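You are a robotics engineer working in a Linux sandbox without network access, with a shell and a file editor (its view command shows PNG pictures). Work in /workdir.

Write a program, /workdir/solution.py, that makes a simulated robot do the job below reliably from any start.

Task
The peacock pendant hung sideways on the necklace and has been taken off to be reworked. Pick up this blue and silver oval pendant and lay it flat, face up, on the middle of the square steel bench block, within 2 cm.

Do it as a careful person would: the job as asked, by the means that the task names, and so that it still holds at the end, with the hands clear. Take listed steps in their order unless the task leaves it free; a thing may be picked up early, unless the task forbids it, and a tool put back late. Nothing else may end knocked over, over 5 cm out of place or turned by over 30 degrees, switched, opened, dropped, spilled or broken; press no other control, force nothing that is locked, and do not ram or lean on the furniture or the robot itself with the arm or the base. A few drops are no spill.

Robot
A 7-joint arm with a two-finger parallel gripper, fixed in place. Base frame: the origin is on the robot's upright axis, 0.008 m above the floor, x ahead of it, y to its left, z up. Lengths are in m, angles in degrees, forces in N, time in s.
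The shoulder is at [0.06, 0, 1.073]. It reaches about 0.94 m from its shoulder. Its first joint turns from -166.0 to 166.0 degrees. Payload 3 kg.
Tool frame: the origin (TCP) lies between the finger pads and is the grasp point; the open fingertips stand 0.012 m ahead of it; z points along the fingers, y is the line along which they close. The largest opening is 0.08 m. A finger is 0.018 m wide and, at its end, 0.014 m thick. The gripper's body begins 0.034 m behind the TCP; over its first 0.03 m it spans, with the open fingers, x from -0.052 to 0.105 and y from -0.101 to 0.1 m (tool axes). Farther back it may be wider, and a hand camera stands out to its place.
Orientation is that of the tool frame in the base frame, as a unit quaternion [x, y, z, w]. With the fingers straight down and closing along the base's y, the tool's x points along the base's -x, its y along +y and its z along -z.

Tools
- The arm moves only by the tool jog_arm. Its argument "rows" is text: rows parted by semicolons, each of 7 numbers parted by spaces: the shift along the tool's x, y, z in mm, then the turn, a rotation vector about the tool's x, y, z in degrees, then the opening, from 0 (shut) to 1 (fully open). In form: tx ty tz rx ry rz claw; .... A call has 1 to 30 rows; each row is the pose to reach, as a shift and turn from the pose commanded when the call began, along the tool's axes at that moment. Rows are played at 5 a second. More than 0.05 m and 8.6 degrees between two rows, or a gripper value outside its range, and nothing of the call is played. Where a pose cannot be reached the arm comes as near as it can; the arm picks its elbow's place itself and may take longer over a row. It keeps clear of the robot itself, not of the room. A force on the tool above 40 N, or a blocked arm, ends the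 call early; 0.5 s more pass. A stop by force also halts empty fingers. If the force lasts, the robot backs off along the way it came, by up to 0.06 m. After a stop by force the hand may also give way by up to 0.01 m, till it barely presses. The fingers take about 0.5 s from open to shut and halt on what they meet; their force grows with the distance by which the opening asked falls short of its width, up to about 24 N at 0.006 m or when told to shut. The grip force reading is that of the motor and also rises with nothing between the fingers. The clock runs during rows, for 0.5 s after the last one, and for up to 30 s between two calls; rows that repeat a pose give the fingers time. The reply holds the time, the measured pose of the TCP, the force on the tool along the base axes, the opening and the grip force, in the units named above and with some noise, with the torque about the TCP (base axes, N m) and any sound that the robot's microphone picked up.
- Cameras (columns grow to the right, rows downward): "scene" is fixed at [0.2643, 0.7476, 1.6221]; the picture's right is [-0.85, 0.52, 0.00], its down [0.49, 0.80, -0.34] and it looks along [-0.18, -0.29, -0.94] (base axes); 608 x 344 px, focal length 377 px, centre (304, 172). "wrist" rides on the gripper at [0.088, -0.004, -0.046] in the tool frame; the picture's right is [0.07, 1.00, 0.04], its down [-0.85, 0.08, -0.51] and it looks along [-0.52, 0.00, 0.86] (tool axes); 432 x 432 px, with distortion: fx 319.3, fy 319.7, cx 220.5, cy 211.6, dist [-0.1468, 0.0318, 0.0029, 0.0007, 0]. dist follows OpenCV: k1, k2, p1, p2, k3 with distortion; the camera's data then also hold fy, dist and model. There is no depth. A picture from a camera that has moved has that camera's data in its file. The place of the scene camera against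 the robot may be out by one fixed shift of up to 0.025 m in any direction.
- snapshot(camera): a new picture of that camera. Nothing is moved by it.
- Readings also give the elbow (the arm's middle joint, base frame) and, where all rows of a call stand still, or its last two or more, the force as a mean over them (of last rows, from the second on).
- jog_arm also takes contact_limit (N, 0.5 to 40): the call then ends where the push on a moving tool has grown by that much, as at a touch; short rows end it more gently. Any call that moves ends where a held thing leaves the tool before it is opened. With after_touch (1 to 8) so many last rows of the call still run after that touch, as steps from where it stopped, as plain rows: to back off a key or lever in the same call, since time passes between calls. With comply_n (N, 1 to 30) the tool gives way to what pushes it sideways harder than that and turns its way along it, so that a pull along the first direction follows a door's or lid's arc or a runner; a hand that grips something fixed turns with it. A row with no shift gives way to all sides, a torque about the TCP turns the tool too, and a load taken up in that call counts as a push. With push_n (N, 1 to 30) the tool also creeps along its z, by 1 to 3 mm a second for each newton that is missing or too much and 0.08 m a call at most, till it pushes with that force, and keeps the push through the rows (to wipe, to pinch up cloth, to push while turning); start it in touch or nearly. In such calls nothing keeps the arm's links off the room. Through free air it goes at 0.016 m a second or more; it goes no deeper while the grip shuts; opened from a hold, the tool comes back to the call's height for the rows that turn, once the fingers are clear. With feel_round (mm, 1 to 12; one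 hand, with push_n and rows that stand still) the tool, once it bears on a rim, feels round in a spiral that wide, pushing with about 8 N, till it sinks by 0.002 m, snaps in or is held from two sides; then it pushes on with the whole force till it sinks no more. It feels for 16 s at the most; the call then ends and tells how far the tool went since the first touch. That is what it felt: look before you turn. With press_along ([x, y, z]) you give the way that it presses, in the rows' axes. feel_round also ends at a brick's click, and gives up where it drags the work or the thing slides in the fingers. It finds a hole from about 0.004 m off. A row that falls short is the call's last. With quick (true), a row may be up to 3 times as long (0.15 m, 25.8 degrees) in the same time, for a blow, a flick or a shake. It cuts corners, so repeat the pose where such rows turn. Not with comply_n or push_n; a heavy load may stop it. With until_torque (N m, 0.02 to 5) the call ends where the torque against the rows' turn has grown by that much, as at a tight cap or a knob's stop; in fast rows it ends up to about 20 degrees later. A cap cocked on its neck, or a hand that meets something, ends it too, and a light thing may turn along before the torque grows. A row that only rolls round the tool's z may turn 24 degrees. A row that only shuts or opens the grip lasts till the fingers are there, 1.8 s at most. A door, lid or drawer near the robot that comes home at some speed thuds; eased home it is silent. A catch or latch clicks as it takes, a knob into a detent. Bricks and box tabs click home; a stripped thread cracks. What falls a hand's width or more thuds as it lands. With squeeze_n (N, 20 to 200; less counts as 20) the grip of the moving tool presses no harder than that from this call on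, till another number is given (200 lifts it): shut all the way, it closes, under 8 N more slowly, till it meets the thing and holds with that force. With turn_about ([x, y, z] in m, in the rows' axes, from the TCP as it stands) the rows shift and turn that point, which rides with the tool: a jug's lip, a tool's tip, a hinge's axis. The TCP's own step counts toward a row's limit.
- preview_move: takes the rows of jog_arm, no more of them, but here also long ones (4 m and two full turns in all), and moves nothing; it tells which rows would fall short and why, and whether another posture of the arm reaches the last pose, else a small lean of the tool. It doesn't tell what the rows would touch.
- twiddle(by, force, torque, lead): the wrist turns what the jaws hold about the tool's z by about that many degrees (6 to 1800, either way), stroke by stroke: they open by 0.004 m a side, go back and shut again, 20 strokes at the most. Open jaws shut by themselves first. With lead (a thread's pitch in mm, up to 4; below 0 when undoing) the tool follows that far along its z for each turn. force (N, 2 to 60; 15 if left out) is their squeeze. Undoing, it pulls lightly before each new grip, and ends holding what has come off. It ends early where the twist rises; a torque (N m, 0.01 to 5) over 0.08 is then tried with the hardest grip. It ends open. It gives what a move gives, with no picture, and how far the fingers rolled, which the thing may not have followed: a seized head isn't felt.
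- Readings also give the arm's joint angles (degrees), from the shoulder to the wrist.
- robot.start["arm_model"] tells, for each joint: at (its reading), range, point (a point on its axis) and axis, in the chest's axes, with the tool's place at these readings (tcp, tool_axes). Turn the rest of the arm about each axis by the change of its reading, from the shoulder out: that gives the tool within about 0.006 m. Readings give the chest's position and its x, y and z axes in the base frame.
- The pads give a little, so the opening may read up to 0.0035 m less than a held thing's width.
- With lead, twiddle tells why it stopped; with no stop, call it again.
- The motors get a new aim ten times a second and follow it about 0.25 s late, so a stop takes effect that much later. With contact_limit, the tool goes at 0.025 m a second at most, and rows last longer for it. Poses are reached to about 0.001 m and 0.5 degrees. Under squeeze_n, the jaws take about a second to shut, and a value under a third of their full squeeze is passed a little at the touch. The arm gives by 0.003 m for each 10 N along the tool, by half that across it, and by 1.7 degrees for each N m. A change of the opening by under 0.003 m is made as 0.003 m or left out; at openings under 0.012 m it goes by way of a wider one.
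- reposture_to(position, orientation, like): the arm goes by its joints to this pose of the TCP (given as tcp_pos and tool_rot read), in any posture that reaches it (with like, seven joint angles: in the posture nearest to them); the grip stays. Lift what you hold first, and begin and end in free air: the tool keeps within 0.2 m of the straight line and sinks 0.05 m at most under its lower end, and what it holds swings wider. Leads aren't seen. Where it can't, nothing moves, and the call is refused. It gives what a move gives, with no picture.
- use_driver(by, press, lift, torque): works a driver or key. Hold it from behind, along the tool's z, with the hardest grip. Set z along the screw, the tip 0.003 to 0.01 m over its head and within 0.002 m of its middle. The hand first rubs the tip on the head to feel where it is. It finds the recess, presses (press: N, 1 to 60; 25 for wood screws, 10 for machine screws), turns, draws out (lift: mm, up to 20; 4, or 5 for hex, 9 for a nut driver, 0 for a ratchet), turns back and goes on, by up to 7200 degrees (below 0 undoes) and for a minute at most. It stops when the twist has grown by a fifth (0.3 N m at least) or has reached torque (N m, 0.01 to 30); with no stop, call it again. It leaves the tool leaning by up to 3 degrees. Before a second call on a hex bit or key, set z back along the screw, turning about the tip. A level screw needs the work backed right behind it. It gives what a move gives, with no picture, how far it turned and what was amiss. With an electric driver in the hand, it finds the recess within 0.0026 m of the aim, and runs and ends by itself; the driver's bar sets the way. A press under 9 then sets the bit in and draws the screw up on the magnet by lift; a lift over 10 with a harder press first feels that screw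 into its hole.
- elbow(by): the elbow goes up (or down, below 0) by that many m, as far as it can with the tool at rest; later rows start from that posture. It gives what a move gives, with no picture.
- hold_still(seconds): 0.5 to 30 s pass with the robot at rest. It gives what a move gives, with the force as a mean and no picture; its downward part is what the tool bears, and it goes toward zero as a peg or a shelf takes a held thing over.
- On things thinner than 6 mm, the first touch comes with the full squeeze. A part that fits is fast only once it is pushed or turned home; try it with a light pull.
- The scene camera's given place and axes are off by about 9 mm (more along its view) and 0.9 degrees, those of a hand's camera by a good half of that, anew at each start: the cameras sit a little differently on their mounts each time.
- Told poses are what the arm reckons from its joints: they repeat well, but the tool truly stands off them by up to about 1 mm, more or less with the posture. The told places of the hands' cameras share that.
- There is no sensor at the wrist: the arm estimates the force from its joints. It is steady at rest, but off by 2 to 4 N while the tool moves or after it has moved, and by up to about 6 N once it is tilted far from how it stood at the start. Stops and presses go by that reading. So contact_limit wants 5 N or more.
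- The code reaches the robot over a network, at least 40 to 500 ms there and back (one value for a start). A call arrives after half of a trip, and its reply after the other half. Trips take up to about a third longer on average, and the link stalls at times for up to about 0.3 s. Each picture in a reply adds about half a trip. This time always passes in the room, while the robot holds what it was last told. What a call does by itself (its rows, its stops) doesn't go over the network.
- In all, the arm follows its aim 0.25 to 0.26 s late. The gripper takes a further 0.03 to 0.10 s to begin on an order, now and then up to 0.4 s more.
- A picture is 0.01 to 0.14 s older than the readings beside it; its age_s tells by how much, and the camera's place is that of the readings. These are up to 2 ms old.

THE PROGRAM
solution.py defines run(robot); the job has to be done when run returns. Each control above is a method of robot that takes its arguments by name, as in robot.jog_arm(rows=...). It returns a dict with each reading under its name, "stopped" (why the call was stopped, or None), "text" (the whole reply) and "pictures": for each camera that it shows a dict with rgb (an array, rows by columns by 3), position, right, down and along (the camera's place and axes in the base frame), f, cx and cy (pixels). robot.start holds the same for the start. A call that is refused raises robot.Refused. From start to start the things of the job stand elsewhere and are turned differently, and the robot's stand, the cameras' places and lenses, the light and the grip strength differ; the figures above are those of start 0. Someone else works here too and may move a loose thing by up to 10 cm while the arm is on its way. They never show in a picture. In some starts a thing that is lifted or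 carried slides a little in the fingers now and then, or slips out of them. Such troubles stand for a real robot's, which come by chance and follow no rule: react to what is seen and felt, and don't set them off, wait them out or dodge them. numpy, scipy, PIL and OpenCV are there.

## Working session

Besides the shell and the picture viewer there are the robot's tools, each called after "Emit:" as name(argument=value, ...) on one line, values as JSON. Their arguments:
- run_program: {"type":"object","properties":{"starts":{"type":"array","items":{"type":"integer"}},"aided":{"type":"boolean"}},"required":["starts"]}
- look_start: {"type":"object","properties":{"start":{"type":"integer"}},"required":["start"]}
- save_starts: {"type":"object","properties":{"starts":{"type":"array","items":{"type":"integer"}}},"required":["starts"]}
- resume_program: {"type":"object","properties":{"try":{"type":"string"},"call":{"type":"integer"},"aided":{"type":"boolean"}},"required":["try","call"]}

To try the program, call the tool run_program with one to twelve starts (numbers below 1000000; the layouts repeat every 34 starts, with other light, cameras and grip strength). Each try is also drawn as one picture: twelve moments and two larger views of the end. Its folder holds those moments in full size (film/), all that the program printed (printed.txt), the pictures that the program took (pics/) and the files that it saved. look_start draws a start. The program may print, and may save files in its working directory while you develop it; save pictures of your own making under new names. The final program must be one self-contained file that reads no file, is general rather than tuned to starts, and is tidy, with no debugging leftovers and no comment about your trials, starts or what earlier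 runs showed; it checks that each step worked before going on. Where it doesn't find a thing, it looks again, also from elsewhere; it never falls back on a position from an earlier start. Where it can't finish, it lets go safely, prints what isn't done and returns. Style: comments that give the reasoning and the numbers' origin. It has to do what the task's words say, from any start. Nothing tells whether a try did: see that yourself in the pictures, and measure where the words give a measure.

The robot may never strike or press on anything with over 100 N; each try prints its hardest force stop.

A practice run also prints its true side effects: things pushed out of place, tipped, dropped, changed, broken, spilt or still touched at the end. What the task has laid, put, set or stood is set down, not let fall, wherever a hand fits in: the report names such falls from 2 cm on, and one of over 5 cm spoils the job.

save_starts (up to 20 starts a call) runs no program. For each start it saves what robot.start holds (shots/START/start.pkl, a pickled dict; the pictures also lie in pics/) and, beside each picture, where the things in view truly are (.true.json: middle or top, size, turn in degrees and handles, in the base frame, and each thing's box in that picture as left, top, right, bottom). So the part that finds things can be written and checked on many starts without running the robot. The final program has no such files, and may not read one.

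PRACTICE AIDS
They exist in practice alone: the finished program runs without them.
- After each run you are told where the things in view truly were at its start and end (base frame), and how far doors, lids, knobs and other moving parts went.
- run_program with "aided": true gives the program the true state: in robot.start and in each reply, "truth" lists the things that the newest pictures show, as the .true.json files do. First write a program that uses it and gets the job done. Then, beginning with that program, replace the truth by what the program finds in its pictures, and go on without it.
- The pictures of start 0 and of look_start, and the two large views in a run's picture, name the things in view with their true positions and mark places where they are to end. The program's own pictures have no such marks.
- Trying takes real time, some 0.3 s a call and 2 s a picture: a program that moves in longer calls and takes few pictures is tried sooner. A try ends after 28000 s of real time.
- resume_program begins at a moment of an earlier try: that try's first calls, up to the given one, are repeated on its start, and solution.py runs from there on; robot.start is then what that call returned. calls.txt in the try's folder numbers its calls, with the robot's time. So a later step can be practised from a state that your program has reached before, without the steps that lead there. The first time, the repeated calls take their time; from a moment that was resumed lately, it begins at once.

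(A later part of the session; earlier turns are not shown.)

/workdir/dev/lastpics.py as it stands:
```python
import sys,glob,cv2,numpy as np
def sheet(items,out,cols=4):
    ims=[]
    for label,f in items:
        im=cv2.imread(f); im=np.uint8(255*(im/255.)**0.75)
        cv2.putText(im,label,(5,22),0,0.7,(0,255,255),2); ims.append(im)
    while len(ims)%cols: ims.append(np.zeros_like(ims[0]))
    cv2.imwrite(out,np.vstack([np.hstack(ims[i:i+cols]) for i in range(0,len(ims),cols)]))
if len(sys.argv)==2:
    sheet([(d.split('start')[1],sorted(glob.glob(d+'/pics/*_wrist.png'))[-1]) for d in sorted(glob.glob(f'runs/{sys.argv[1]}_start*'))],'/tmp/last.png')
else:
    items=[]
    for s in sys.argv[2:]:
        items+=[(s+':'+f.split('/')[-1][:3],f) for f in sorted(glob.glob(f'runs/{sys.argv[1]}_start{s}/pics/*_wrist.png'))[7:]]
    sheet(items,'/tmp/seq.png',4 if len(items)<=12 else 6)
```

Emit:
run_program(starts=[612,613,614,615,616,617,618,619,620,621,622,623])

```text
start 612: the program ran to its end; ended at 144 s after 99 calls; force stops 0; side effects: none; picture: runs/070_start612/film.png
truly, at the start (base frame, m): peacock pendant middle [0.299, 0.437, 0.757], turned 134.0 degrees; bench block face top [0.362, 0.672, 0.771], turned -54.0 degrees; copper disc middle [0.246, 0.691, 0.752], turned -66.0 degrees; turquoise bead middle [0.421, 0.558, 0.756], turned 60.0 degrees; steel bench block middle [0.362, 0.672, 0.761], turned -48.0 degrees; copper disc middle [0.318, 0.745, 0.752], turned -41.0 degrees; flat-nose pliers middle [0.559, 0.606, 0.756], turned 21.0 degrees
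truly, at the end (base frame, m): peacock pendant middle [0.361, 0.672, 0.776], turned 155.0 degrees; bench block face top [0.363, 0.672, 0.771], turned -54.0 degrees; turquoise bead middle [0.421, 0.558, 0.756], turned 60.0 degrees; steel bench block middle [0.363, 0.672, 0.761], turned -48.0 degrees; copper disc middle [0.246, 0.691, 0.752], turned -66.0 degrees; copper disc middle [0.318, 0.745, 0.752], turned -41.0 degrees; copper disc middle [0.357, 0.774, 0.752], turned 10.0 degrees; flat-nose pliers middle [0.559, 0.606, 0.756], turned 21.0 degrees; flat-nose pliers handle middle [0.538, 0.637, 0.756], turned to -0.0 degrees (shut 17.0, open 0.0); carnelian bead middle [0.537, 0.691, 0.756], turned 3.0 degrees; digital caliper middle [0.463, 0.826, 0.756], turned -81.0 degrees; stone bead link middle [0.587, 0.745, 0.76], turned -82.0 degrees; caliper slide middle [0.471, 0.856, 0.758], slid to 0.022 (shut 0.0, open 0.1); chain-nose pliers middle [0.634, 0.393, 0.756], turned -82.0 degrees; stone bead link middle [0.603, 0.745, 0.76], turned -107.0 degrees; chasing hammer middle [0.282, 0.836, 0.764], turned 86.0 degrees
truly, parts that move: flat-nose pliers handle turns from 17 (shut) to 0 (open) degrees: -0 at the start, -0 to -0 on the way, -0 at the end; chain-nose pliers handle turns from 17 (shut) to 0 (open) degrees: -0 at the start, -0 to -0 on the way, -0 at the end; caliper slide slides from 0 (shut) to 100 (open) mm: 22 at the start, 22 to 22 on the way, 22 at the end
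Done: the pendant lies face up on the middle of the bench block.

start 613: the program ran to its end; ended at 54 s after 34 calls; force stops 0; side effects: none; picture: runs/070_start613/film.png
truly, at the start (base frame, m): peacock pendant middle [0.464, 0.375, 0.772], turned -101.0 degrees; bench block face top [0.433, 0.654, 0.785], turned -62.0 degrees; flat-nose pliers middle [0.544, 0.472, 0.77], turned 45.0 degrees; flat-nose pliers handle middle [0.513, 0.491, 0.77], turned to -0.0 degrees (shut 17.0, open 0.0); turquoise bead middle [0.471, 0.511, 0.77], turned 47.0 degrees; chain-nose pliers middle [0.651, 0.316, 0.77], turned 5.0 degrees; chain-nose pliers handle middle [0.64, 0.35, 0.77], turned to -0.0 degrees (shut 17.0, open 0.0); steel bench block middle [0.433, 0.654, 0.775], turned -56.0 degrees; stone bead link middle [0.755, 0.294, 0.77], turned 31.0 degrees; copper disc middle [0.335, 0.65, 0.767], turned -97.0 degrees; wire-wrapped silk bead middle [0.797, 0.32, 0.771], turned -85.0 degrees; stone bead link middle [0.679, 0.623, 0.774], turned -71.0 degrees; stone bead link middle [0.797, 0.234, 0.77], turned -178.0 degrees; stone bead link middle [0.694, 0.625, 0.774], turned -96.0 degrees; stone bead link middle [0.815, 0.267, 0.77], turned -47.0 degrees; turquoise bead middle [0.719, 0.614, 0.775], turned 107.0 degrees
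truly, at the end (base frame, m): peacock pendant middle [0.432, 0.655, 0.791], turned -33.0 degrees; bench block face top [0.433, 0.654, 0.785], turned -62.0 degrees; turquoise bead middle [0.471, 0.511, 0.77], turned 47.0 degrees; copper disc middle [0.335, 0.65, 0.767], turned -97.0 degrees; steel bench block middle [0.433, 0.654, 0.775], turned -56.0 degrees; flat-nose pliers handle middle [0.513, 0.491, 0.77], turned to -0.0 degrees (shut 17.0, open 0.0); flat-nose pliers middle [0.544, 0.472, 0.77], turned 45.0 degrees; copper disc middle [0.396, 0.737, 0.767], turned -32.0 degrees; copper disc middle [0.376, 0.754, 0.767], turned -33.0 degrees; carnelian bead middle [0.535, 0.678, 0.77], turned -95.0 degrees; caliper slide middle [0.478, 0.794, 0.772], slid to 0.022 (shut 0.0, open 0.1); digital caliper middle [0.502, 0.776, 0.77], turned -12.0 degrees; chasing hammer middle [0.337, 0.79, 0.778], turned 53.0 degrees; chain-nose pliers handle middle [0.64, 0.35, 0.77], turned to -0.0 degrees (shut 17.0, open 0.0); stone bead link middle [0.679, 0.623, 0.774], turned -71.0 degrees; chain-nose pliers middle [0.651, 0.316, 0.77], turned 5.0 degrees
truly, parts that move: flat-nose pliers handle turns from 17 (shut) to 0 (open) degrees: -0 at the start, -0 to -0 on the way, -0 at the end; chain-nose pliers handle turns from 17 (shut) to 0 (open) degrees: -0 at the start, -0 to -0 on the way, -0 at the end; caliper slide slides from 0 (shut) to 100 (open) mm: 22 at the start, 22 to 22 on the way, 22 at the end
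Done: the pendant lies face up on the middle of the bench block.

start 614: the program ran to its end; ended at 60 s after 33 calls; force stops 1, the hardest at 40 N; side effects: none; picture: runs/070_start614/film.png
truly, at the start (base frame, m): peacock pendant middle [0.164, 0.454, 0.766], turned -142.0 degrees; bench block face top [0.314, 0.704, 0.779], turned -56.0 degrees; flat-nose pliers handle middle [0.454, 0.53, 0.765], turned to -0.0 degrees (shut 17.0, open 0.0); flat-nose pliers middle [0.488, 0.534, 0.765], turned 84.0 degrees; chain-nose pliers middle [0.566, 0.43, 0.765], turned -61.0 degrees; chain-nose pliers handle middle [0.592, 0.454, 0.765], turned to -0.0 degrees (shut 17.0, open 0.0); steel bench block middle [0.314, 0.704, 0.77], turned -50.0 degrees
truly, at the end (base frame, m): peacock pendant middle [0.316, 0.705, 0.785], turned 160.0 degrees; bench block face top [0.314, 0.704, 0.779], turned -56.0 degrees; steel bench block middle [0.314, 0.704, 0.77], turned -50.0 degrees; turquoise bead middle [0.43, 0.634, 0.764], turned -47.0 degrees; flat-nose pliers handle middle [0.454, 0.53, 0.765], turned to -0.0 degrees (shut 17.0, open 0.0); copper disc middle [0.224, 0.769, 0.761], turned -67.0 degrees; copper disc middle [0.272, 0.781, 0.761], turned -77.0 degrees; flat-nose pliers middle [0.488, 0.534, 0.765], turned 84.0 degrees; copper disc middle [0.275, 0.811, 0.761], turned -81.0 degrees; carnelian bead middle [0.468, 0.721, 0.764], turned -46.0 degrees; chain-nose pliers middle [0.566, 0.43, 0.765], turned -61.0 degrees; stone bead link middle [0.548, 0.71, 0.769], turned -63.0 degrees; caliper slide middle [0.386, 0.867, 0.767], slid to 0.022 (shut 0.0, open 0.1); stone bead link middle [0.563, 0.714, 0.769], turned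 -88.0 degrees; chasing hammer middle [0.184, 0.878, 0.773], turned 21.0 degrees; digital caliper middle [0.416, 0.861, 0.765], turned 14.0 degrees
truly, parts that move: flat-nose pliers handle turns from 17 (shut) to 0 (open) degrees: -0 at the start, -0 to -0 on the way, -0 at the end; chain-nose pliers handle turns from 17 (shut) to 0 (open) degrees: -0 at the start, -0 to -0 on the way, -0 at the end; caliper slide slides from 0 (shut) to 100 (open) mm: 22 at the start, 22 to 22 on the way, 22 at the end
Done: the pendant lies face up on the middle of the bench block.

start 615: the program ran to its end; ended at 64 s after 34 calls; force stops 0; side effects: none; picture: runs/070_start615/film.png
truly, at the start (base frame, m): peacock pendant middle [0.418, 0.46, 0.772], turned -73.0 degrees; bench block face top [0.375, 0.657, 0.785], turned -52.0 degrees; turquoise bead middle [0.384, 0.546, 0.77], turned 12.0 degrees; flat-nose pliers middle [0.536, 0.506, 0.771], turned 20.0 degrees; flat-nose pliers handle middle [0.516, 0.536, 0.771], turned to -0.0 degrees (shut 17.0, open 0.0); chain-nose pliers middle [0.623, 0.333, 0.77], turned -22.0 degrees; carnelian bead middle [0.48, 0.611, 0.77], turned -10.0 degrees; chain-nose pliers handle middle [0.629, 0.368, 0.771], turned to -0.0 degrees (shut 17.0, open 0.0); steel bench block middle [0.375, 0.657, 0.776], turned -46.0 degrees; stone bead link middle [0.554, 0.641, 0.774], turned -59.0 degrees; copper disc middle [0.29, 0.706, 0.767], turned -25.0 degrees; stone bead link middle [0.569, 0.647, 0.774], turned -84.0 degrees; turquoise bead middle [0.596, 0.64, 0.775], turned 119.0 degrees; stone bead link middle [0.724, 0.395, 0.77], turned 46.0 degrees; copper disc middle [0.293, 0.739, 0.767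], turned -35.0 degrees; turquoise bead middle [0.585, 0.669, 0.775], turned 25.0 degrees
truly, at the end (base frame, m): peacock pendant middle [0.376, 0.657, 0.791], turned -25.0 degrees; bench block face top [0.375, 0.657, 0.785], turned -52.0 degrees; turquoise bead middle [0.384, 0.546, 0.77], turned 12.0 degrees; steel bench block middle [0.375, 0.657, 0.776], turned -46.0 degrees; copper disc middle [0.29, 0.706, 0.767], turned -25.0 degrees; carnelian bead middle [0.48, 0.611, 0.77], turned -10.0 degrees; flat-nose pliers handle middle [0.516, 0.536, 0.771], turned to -0.0 degrees (shut 17.0, open 0.0); copper disc middle [0.293, 0.739, 0.767], turned -35.0 degrees; flat-nose pliers middle [0.536, 0.506, 0.771], turned 20.0 degrees; copper disc middle [0.337, 0.759, 0.767], turned -73.0 degrees; stone bead link middle [0.554, 0.641, 0.774], turned -59.0 degrees; stone bead link middle [0.569, 0.647, 0.774], turned -84.0 degrees; caliper slide middle [0.394, 0.819, 0.773], slid to 0.022 (shut 0.0, open 0.1); turquoise bead middle [0.596, 0.64, 0.775], turned 119.0 degrees; turquoise bead middle [0.585, 0.669, 0.775], turned 25.0 degrees; tiger eye bead middle [0.579, 0.687, 0.776], turned 72.0 degrees
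truly, parts that move: flat-nose pliers handle turns from 17 (shut) to 0 (open) degrees: -0 at the start, -0 to -0 on the way, -0 at the end; chain-nose pliers handle turns from 17 (shut) to 0 (open) degrees: -0 at the start, -0 to -0 on the way, -0 at the end; caliper slide slides from 0 (shut) to 100 (open) mm: 22 at the start, 22 to 22 on the way, 22 at the end; large jump ring end turns from 0 (shut) to 35 (open) degrees: 0 at the start, 0 to 0 on the way, 0 at the end
Done: the pendant lies face up on the middle of the bench block.

start 616: the program ran to its end; ended at 51 s after 34 calls; force stops 0; side effects: none; picture: runs/070_start616/film.png
truly, at the start (base frame, m): peacock pendant middle [0.204, 0.528, 0.769], turned 176.0 degrees; bench block face top [0.392, 0.723, 0.782], turned -37.0 degrees; flat-nose pliers middle [0.592, 0.583, 0.767], turned 59.0 degrees; flat-nose pliers handle middle [0.558, 0.594, 0.767], turned to -0.0 degrees (shut 17.0, open 0.0); chain-nose pliers middle [0.687, 0.472, 0.767], turned -92.0 degrees; chain-nose pliers handle middle [0.724, 0.48, 0.768], turned to -0.0 degrees (shut 17.0, open 0.0); stone bead link middle [0.735, 0.456, 0.767], turned 56.0 degrees; stone bead link middle [0.765, 0.373, 0.767], turned 135.0 degrees; wire-wrapped silk bead middle [0.767, 0.405, 0.768], turned -83.0 degrees; steel bench block middle [0.392, 0.723, 0.772], turned -31.0 degrees; stone bead link middle [0.787, 0.352, 0.767], turned -45.0 degrees; copper disc middle [0.317, 0.724, 0.764], turned -67.0 degrees
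truly, at the end (base frame, m): peacock pendant middle [0.391, 0.725, 0.788], turned 155.0 degrees; bench block face top [0.392, 0.723, 0.782], turned -37.0 degrees; turquoise bead middle [0.405, 0.611, 0.767], turned 3.0 degrees; copper disc middle [0.317, 0.724, 0.764], turned -67.0 degrees; steel bench block middle [0.392, 0.723, 0.772], turned -31.0 degrees; carnelian bead middle [0.475, 0.666, 0.767], turned -9.0 degrees; copper disc middle [0.296, 0.764, 0.764], turned -12.0 degrees; flat-nose pliers handle middle [0.558, 0.594, 0.767], turned to -0.0 degrees (shut 17.0, open 0.0); flat-nose pliers middle [0.592, 0.583, 0.767], turned 59.0 degrees; copper disc middle [0.402, 0.837, 0.764], turned -76.0 degrees; howlite bead middle [0.585, 0.75, 0.771], turned -14.0 degrees; howlite bead middle [0.59, 0.766, 0.771], turned 127.0 degrees; ear wire middle [0.628, 0.705, 0.767], turned -6.0 degrees; howlite bead middle [0.615, 0.742, 0.771], turned 80.0 degrees; digital caliper middle [0.449, 0.894, 0.767], turned -92.0 degrees; tiger eye bead middle [0.634, 0.738, 0.773], turned 33.0 degrees
truly, parts that move: flat-nose pliers handle turns from 17 (shut) to 0 (open) degrees: -0 at the start, -0 to -0 on the way, -0 at the end; chain-nose pliers handle turns from 17 (shut) to 0 (open) degrees: -0 at the start, -0 to -0 on the way, -0 at the end; caliper slide slides from 0 (shut) to 100 (open) mm: 22 at the start, 22 to 22 on the way, 22 at the end; bead box catch turns from 0 (shut) to 30 (open) degrees: -0 at the start, -0 to -0 on the way, -0 at the end; bead box lid turns from 0 (shut) to 105 (open) degrees: 105 at the start, 105 to 105 on the way, 105 at the end
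Done: the pendant lies face up on the middle of the bench block.

start 617: the program ran to its end; ended at 64 s after 33 calls; force stops 0; side effects: none; picture: runs/070_start617/film.png
truly, at the start (base frame, m): peacock pendant middle [0.06, 0.604, 0.762], turned -99.0 degrees; bench block face top [0.259, 0.69, 0.775], turned -45.0 degrees; chain-nose pliers middle [0.513, 0.4, 0.76], turned -47.0 degrees; chain-nose pliers handle middle [0.533, 0.429, 0.761], turned to -0.0 degrees (shut 17.0, open 0.0); flat-nose pliers middle [0.452, 0.565, 0.76], turned 17.0 degrees; flat-nose pliers handle middle [0.434, 0.596, 0.761], turned to -0.0 degrees (shut 17.0, open 0.0); wire-wrapped silk bead middle [0.652, 0.412, 0.761], turned -78.0 degrees; stone bead link middle [0.652, 0.38, 0.76], turned 140.0 degrees; stone bead link middle [0.671, 0.454, 0.76], turned 89.0 degrees; stone bead link middle [0.676, 0.361, 0.76], turned -40.0 degrees; steel bench block middle [0.259, 0.69, 0.766], turned -39.0 degrees; small clear bag middle [0.705, 0.421, 0.757]; wire-wrapped silk bead middle [0.706, 0.356, 0.761], turned -41.0 degrees; white task lamp head middle [0.616, 0.729, 1.235], turned to -0.0 degrees (shut 0.0, open 35.0); wire-wrapped silk bead middle [0.701, 0.502, 0.761], turned -59.0 degrees; round pendant blank middle [0.697, 0.286, 0.757], turned -40.0 degrees
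truly, at the end (base frame, m): peacock pendant middle [0.259, 0.689, 0.781], turned -16.0 degrees; bench block face top [0.259, 0.69, 0.775], turned -45.0 degrees; steel bench block middle [0.259, 0.69, 0.766], turned -39.0 degrees; copper disc middle [0.22, 0.751, 0.757], turned -60.0 degrees; copper disc middle [0.192, 0.755, 0.757], turned -48.0 degrees; flat-nose pliers handle middle [0.434, 0.596, 0.761], turned to -0.0 degrees (shut 17.0, open 0.0); flat-nose pliers middle [0.452, 0.565, 0.76], turned 17.0 degrees; copper disc middle [0.217, 0.788, 0.757], turned -12.0 degrees; digital caliper middle [0.263, 0.808, 0.761], turned -30.0 degrees; caliper slide middle [0.245, 0.833, 0.762], slid to 0.022 (shut 0.0, open 0.1); chain-nose pliers middle [0.513, 0.4, 0.76], turned -47.0 degrees; bead organiser box middle [0.517, 0.723, 0.77], turned -49.0 degrees; chain-nose pliers handle middle [0.533, 0.429, 0.761], turned to -0.0 degrees (shut 17.0, open 0.0); chasing hammer middle [0.16, 0.909, 0.769], turned 24.0 degrees; bead box catch middle [0.587, 0.783, 0.915], turned to -0.0 degrees (shut 0.0, open 30.0); bead box lid middle [0.582, 0.778, 0.848], turned to 105.0 degrees (shut 0.0, open 105.0)
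truly, parts that move: chain-nose pliers handle turns from 17 (shut) to 0 (open) degrees: -0 at the start, -0 to -0 on the way, -0 at the end; flat-nose pliers handle turns from 17 (shut) to 0 (open) degrees: -0 at the start, -0 to -0 on the way, -0 at the end; white task lamp head turns from 0 (shut) to 35 (open) degrees: -0 at the start, -0 to -0 on the way, -0 at the end; caliper slide slides from 0 (shut) to 100 (open) mm: 22 at the start, 22 to 22 on the way, 22 at the end; bead box catch turns from 0 (shut) to 30 (open) degrees: -0 at the start, -0 to -0 on the way, -0 at the end; bead box lid turns from 0 (shut) to 105 (open) degrees: 105 at the start, 105 to 105 on the way, 105 at the end; white task lamp switch turns from 0 (shut) to 60 (open) degrees: 60 at the start, 60 to 60 on the way, 60 at the end
Done: the pendant lies face up on the middle of the bench block.

start 618: the program ran to its end; ended at 62 s after 33 calls; force stops 0; side effects: none; picture: runs/070_start618/film.png
truly, at the start (base frame, m): peacock pendant middle [0.411, 0.458, 0.759], turned -122.0 degrees; bench block face top [0.308, 0.745, 0.773], turned -36.0 degrees; chain-nose pliers middle [0.601, 0.483, 0.758], turned -29.0 degrees; chain-nose pliers handle middle [0.611, 0.517, 0.758], turned to -0.0 degrees (shut 17.0, open 0.0); stone bead link middle [0.718, 0.399, 0.758], turned -173.0 degrees; wire-wrapped silk bead middle [0.68, 0.508, 0.759], turned -76.0 degrees; wire-wrapped silk bead middle [0.719, 0.471, 0.759], turned -78.0 degrees; stone bead link middle [0.743, 0.419, 0.758], turned -40.0 degrees; round pendant blank middle [0.766, 0.345, 0.755], turned 141.0 degrees; flat-nose pliers middle [0.511, 0.657, 0.758], turned -11.0 degrees;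 stone bead link middle [0.723, 0.526, 0.758], turned 51.0 degrees; wire-wrapped silk bead middle [0.774, 0.415, 0.759], turned -40.0 degrees
truly, at the end (base frame, m): peacock pendant middle [0.307, 0.746, 0.778], turned -18.0 degrees; bench block face top [0.308, 0.745, 0.773], turned -36.0 degrees; copper disc middle [0.226, 0.723, 0.754], turned 20.0 degrees; steel bench block middle [0.308, 0.745, 0.763], turned -30.0 degrees; turquoise bead middle [0.414, 0.693, 0.758], turned -20.0 degrees; flat-nose pliers middle [0.511, 0.657, 0.758], turned -11.0 degrees; copper disc middle [0.239, 0.826, 0.754], turned -59.0 degrees; carnelian bead middle [0.464, 0.734, 0.758], turned -95.0 degrees; copper disc middle [0.31, 0.833, 0.754], turned -49.0 degrees; flat-nose pliers handle middle [0.51, 0.695, 0.759], turned to -0.0 degrees (shut 17.0, open 0.0); chain-nose pliers middle [0.601, 0.483, 0.758], turned -29.0 degrees; chasing hammer middle [0.207, 0.857, 0.766], turned 69.0 degrees; caliper slide middle [0.357, 0.913, 0.76], slid to 0.022 (shut 0.0, open 0.1); digital caliper middle [0.381, 0.893, 0.758], turned -16.0 degrees; chain-nose pliers handle middle [0.611, 0.517, 0.758], turned to -0.0 degrees (shut 17.0, open 0.0); stone bead link middle [0.587, 0.745, 0.762], turned -24.0 degrees
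truly, parts that move: chain-nose pliers handle turns from 17 (shut) to 0 (open) degrees: -0 at the start, -0 to -0 on the way, -0 at the end; flat-nose pliers handle turns from 17 (shut) to 0 (open) degrees: -0 at the start, -0 to -0 on the way, -0 at the end; caliper slide slides from 0 (shut) to 100 (open) mm: 22 at the start, 22 to 22 on the way, 22 at the end; bead box catch turns from 0 (shut) to 30 (open) degrees: -0 at the start, -0 to -0 on the way, -0 at the end; bead box lid turns from 0 (shut) to 105 (open) degrees: 105 at the start, 105 to 105 on the way, 105 at the end; large jump ring end turns from 0 (shut) to 35 (open) degrees: 0 at the start, 0 to 0 on the way, 0 at the end; large jump ring end turns from 0 (shut) to 35 (open) degrees: -0 at the start, -0 to -0 on the way, -0 at the end
Done: the pendant lies face up on the middle of the bench block.

start 619: the program ran to its end; ended at 59 s after 34 calls; force stops 0; side effects: none; picture: runs/070_start619/film.png
truly, at the start (base frame, m): peacock pendant middle [0.321, 0.624, 0.775], turned 43.0 degrees; bench block face top [0.485, 0.621, 0.788], turned -34.0 degrees
truly, at the end (base frame, m): peacock pendant middle [0.485, 0.619, 0.794], turned -34.0 degrees; bench block face top [0.485, 0.621, 0.788], turned -34.0 degrees; turquoise bead middle [0.527, 0.554, 0.773], turned 4.0 degrees; steel bench block middle [0.485, 0.621, 0.779], turned -28.0 degrees; copper disc middle [0.4, 0.661, 0.77], turned -70.0 degrees; copper disc middle [0.426, 0.672, 0.77], turned -54.0 degrees; carnelian bead middle [0.612, 0.545, 0.773], turned -1.0 degrees; copper disc middle [0.542, 0.659, 0.77], turned -95.0 degrees; flat-nose pliers middle [0.648, 0.466, 0.774], turned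 -31.0 degrees; flat-nose pliers handle middle [0.659, 0.5, 0.774], turned to -0.0 degrees (shut 17.0, open 0.0); caliper slide middle [0.518, 0.736, 0.776], slid to 0.022 (shut 0.0, open 0.1); digital caliper middle [0.541, 0.715, 0.774], turned -18.0 degrees; howlite bead middle [0.697, 0.64, 0.777], turned -11.0 degrees; chain-nose pliers handle middle [0.682, 0.295, 0.774], turned to -0.0 degrees (shut 17.0, open 0.0); chasing hammer middle [0.352, 0.807, 0.782], turned 27.0 degrees; howlite bead middle [0.728, 0.634, 0.777], turned 83.0 degrees
truly, parts that move: caliper slide slides from 0 (shut) to 100 (open) mm: 22 at the start, 22 to 22 on the way, 22 at the end; flat-nose pliers handle turns from 17 (shut) to 0 (open) degrees: -0 at the start, -0 to -0 on the way, -0 at the end; chain-nose pliers handle turns from 17 (shut) to 0 (open) degrees: -0 at the start, -0 to -0 on the way, -0 at the end; large jump ring end turns from 0 (shut) to 35 (open) degrees: 0 at the start, 0 to 0 on the way, 0 at the end; large jump ring end turns from 0 (shut) to 35 (open) degrees: -0 at the start, -0 to -0 on the way, -0 at the end
Done: the pendant lies face up on the middle of the bench block.

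start 620: the program ran to its end; ended at 67 s after 45 calls; force stops 0; side effects: none; picture: runs/070_start620/film.png
truly, at the start (base frame, m): peacock pendant middle [0.071, 0.612, 0.761], turned -64.0 degrees; bench block face top [0.269, 0.713, 0.774], turned -35.0 degrees; copper disc middle [0.199, 0.674, 0.756], turned -2.0 degrees
truly, at the end (base frame, m): peacock pendant middle [0.27, 0.713, 0.78], turned -16.0 degrees; bench block face top [0.269, 0.713, 0.774], turned -35.0 degrees; copper disc middle [0.199, 0.674, 0.756], turned -2.0 degrees; steel bench block middle [0.269, 0.713, 0.765], turned -29.0 degrees; carnelian bead middle [0.344, 0.709, 0.759], turned -49.0 degrees; turquoise bead middle [0.395, 0.661, 0.759], turned 35.0 degrees; flat-nose pliers middle [0.452, 0.535, 0.76], turned 2.0 degrees; flat-nose pliers handle middle [0.443, 0.57, 0.76], turned to -0.0 degrees (shut 17.0, open 0.0); copper disc middle [0.304, 0.781, 0.756], turned -26.0 degrees; copper disc middle [0.183, 0.791, 0.756], turned -4.0 degrees; howlite bead middle [0.462, 0.728, 0.763], turned 2.0 degrees; howlite bead middle [0.462, 0.745, 0.763], turned 143.0 degrees; jasper bead middle [0.46, 0.766, 0.764], turned 2.0 degrees; howlite bead middle [0.477, 0.744, 0.763], turned 49.0 degrees; howlite bead middle [0.493, 0.729, 0.763], turned 96.0 degrees; jasper bead middle [0.46, 0.783, 0.764], turned 143.0 degrees
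truly, parts that move: flat-nose pliers handle turns from 17 (shut) to 0 (open) degrees: -0 at the start, -0 to -0 on the way, -0 at the end; chain-nose pliers handle turns from 17 (shut) to 0 (open) degrees: -0 at the start, -0 to -0 on the way, -0 at the end; caliper slide slides from 0 (shut) to 100 (open) mm: 22 at the start, 22 to 22 on the way, 22 at the end
Done: the pendant lies face up on the middle of the bench block.

start 621: the program ran to its end; ended at 54 s after 34 calls; force stops 0; side effects: none; picture: runs/070_start621/film.png
truly, at the start (base frame, m): peacock pendant middle [0.115, 0.653, 0.771], turned -123.0 degrees; bench block face top [0.419, 0.686, 0.784], turned -49.0 degrees
truly, at the end (base frame, m): peacock pendant middle [0.418, 0.685, 0.79], turned 151.0 degrees; bench block face top [0.419, 0.686, 0.784], turned -49.0 degrees; steel bench block middle [0.419, 0.686, 0.774], turned -43.0 degrees; turquoise bead middle [0.478, 0.642, 0.769], turned 40.0 degrees; carnelian bead middle [0.486, 0.707, 0.769], turned -40.0 degrees; flat-nose pliers middle [0.592, 0.551, 0.769], turned -29.0 degrees; copper disc middle [0.342, 0.774, 0.766], turned -28.0 degrees; copper disc middle [0.43, 0.773, 0.766], turned -80.0 degrees; copper disc middle [0.372, 0.79, 0.766], turned 5.0 degrees; flat-nose pliers handle middle [0.601, 0.584, 0.769], turned to -0.0 degrees (shut 17.0, open 0.0); howlite bead middle [0.611, 0.681, 0.773], turned 60.0 degrees; tiger eye bead middle [0.627, 0.671, 0.775], turned 13.0 degrees; chasing hammer middle [0.278, 0.796, 0.777], turned 52.0 degrees; stone bead link middle [0.658, 0.6, 0.773], turned -24.0 degrees; tiger eye bead middle [0.652, 0.652, 0.775], turned 107.0 degrees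; jasper bead middle [0.619, 0.721, 0.774], turned 154.0 degrees
truly, parts that move: flat-nose pliers handle turns from 17 (shut) to 0 (open) degrees: -0 at the start, -0 to -0 on the way, -0 at the end; chain-nose pliers handle turns from 17 (shut) to 0 (open) degrees: -0 at the start, -0 to -0 on the way, -0 at the end; caliper slide slides from 0 (shut) to 100 (open) mm: 22 at the start, 22 to 22 on the way, 22 at the end; bead box lid turns from 0 (shut) to 105 (open) degrees: 105 at the start, 105 to 105 on the way, 105 at the end
Done: the pendant lies face up on the middle of the bench block.

start 622: the program ran to its end; ended at 54 s after 33 calls; force stops 0; side effects: none; picture: runs/070_start622/film.png
truly, at the start (base frame, m): peacock pendant middle [0.068, 0.484, 0.769], turned 158.0 degrees; bench block face top [0.252, 0.695, 0.782], turned -58.0 degrees; turquoise bead middle [0.27, 0.591, 0.767], turned -6.0 degrees; copper disc middle [0.132, 0.723, 0.764], turned -41.0 degrees; steel bench block middle [0.252, 0.695, 0.772], turned -52.0 degrees
truly, at the end (base frame, m): peacock pendant middle [0.253, 0.695, 0.788], turned 164.0 degrees; bench block face top [0.252, 0.695, 0.782], turned -58.0 degrees; turquoise bead middle [0.27, 0.591, 0.767], turned -6.0 degrees; steel bench block middle [0.252, 0.695, 0.772], turned -52.0 degrees; copper disc middle [0.132, 0.723, 0.764], turned -41.0 degrees; flat-nose pliers handle middle [0.402, 0.593, 0.768], turned to -0.0 degrees (shut 17.0, open 0.0); carnelian bead middle [0.391, 0.672, 0.767], turned -7.0 degrees; copper disc middle [0.182, 0.774, 0.764], turned 19.0 degrees; flat-nose pliers middle [0.44, 0.589, 0.767], turned 72.0 degrees; copper disc middle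 [0.23, 0.793, 0.764], turned 10.0 degrees; ear wire middle [0.457, 0.719, 0.767], turned -16.0 degrees; howlite bead middle [0.451, 0.757, 0.771], turned 70.0 degrees; howlite bead middle [0.444, 0.777, 0.771], turned 23.0 degrees; tiger eye bead middle [0.468, 0.75, 0.773], turned 23.0 degrees; caliper slide middle [0.291, 0.872, 0.769], slid to 0.022 (shut 0.0, open 0.1); digital caliper middle [0.317, 0.855, 0.767], turned -9.0 degrees
truly, parts that move: flat-nose pliers handle turns from 17 (shut) to 0 (open) degrees: -0 at the start, -0 to -0 on the way, -0 at the end; bead box lid turns from 0 (shut) to 105 (open) degrees: 105 at the start, 105 to 105 on the way, 105 at the end; chain-nose pliers handle turns from 17 (shut) to 0 (open) degrees: -0 at the start, -0 to -0 on the way, -0 at the end; caliper slide slides from 0 (shut) to 100 (open) mm: 22 at the start, 22 to 22 on the way, 22 at the end; large jump ring end turns from 0 (shut) to 35 (open) degrees: 0 at the start, 0 to 0 on the way, 0 at the end
Done: the pendant lies face up on the middle of the bench block.

start 623: the program ran to its end; ended at 56 s after 34 calls; force stops 0; side effects: none; picture: runs/070_start623/film.png
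truly, at the start (base frame, m): peacock pendant middle [0.221, 0.687, 0.762], turned -147.0 degrees; bench block face top [0.466, 0.651, 0.775], turned -62.0 degrees; flat-nose pliers middle [0.559, 0.473, 0.761], turned -5.0 degrees; flat-nose pliers handle middle [0.554, 0.511, 0.761], turned to -0.0 degrees (shut 17.0, open 0.0)
truly, at the end (base frame, m): peacock pendant middle [0.466, 0.652, 0.781], turned 147.0 degrees; bench block face top [0.466, 0.651, 0.775], turned -62.0 degrees; copper disc middle [0.367, 0.649, 0.757], turned -56.0 degrees; steel bench block middle [0.466, 0.651, 0.766], turned -56.0 degrees; flat-nose pliers middle [0.559, 0.473, 0.761], turned -5.0 degrees; turquoise bead middle [0.528, 0.594, 0.76], turned -40.0 degrees; flat-nose pliers handle middle [0.554, 0.511, 0.761], turned to -0.0 degrees (shut 17.0, open 0.0); copper disc middle [0.508, 0.699, 0.757], turned -65.0 degrees; copper disc middle [0.439, 0.74, 0.757], turned -87.0 degrees; carnelian bead middle [0.623, 0.588, 0.76], turned -17.0 degrees; digital caliper middle [0.578, 0.721, 0.761], turned -70.0 degrees; caliper slide middle [0.58, 0.752, 0.763], slid to 0.022 (shut 0.0, open 0.1); howlite bead middle [0.678, 0.679, 0.764], turned -2.0 degrees; howlite bead middle [0.68, 0.697, 0.764], turned 139.0 degrees; chasing hammer middle [0.401, 0.802, 0.769], turned 54.0 degrees; jasper bead middle [0.679, 0.718, 0.765], turned -2.0 degrees
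truly, parts that move: flat-nose pliers handle turns from 17 (shut) to 0 (open) degrees: -0 at the start, -0 to -0 on the way, -0 at the end; caliper slide slides from 0 (shut) to 100 (open) mm: 22 at the start, 22 to 22 on the way, 22 at the end
Done: the pendant lies face up on the middle of the bench block.
```

```bash
cd /workdir && md5sum solution.py dev/main.py && python dev/lastpics.py 070 && python dev/lastpics.py 070 612 620 && wc -l solution.py
```

```text
b71eddf85df4217cb4346d3889400ddc  solution.py
b71eddf85df4217cb4346d3889400ddc  dev/main.py
1141 solution.py
```

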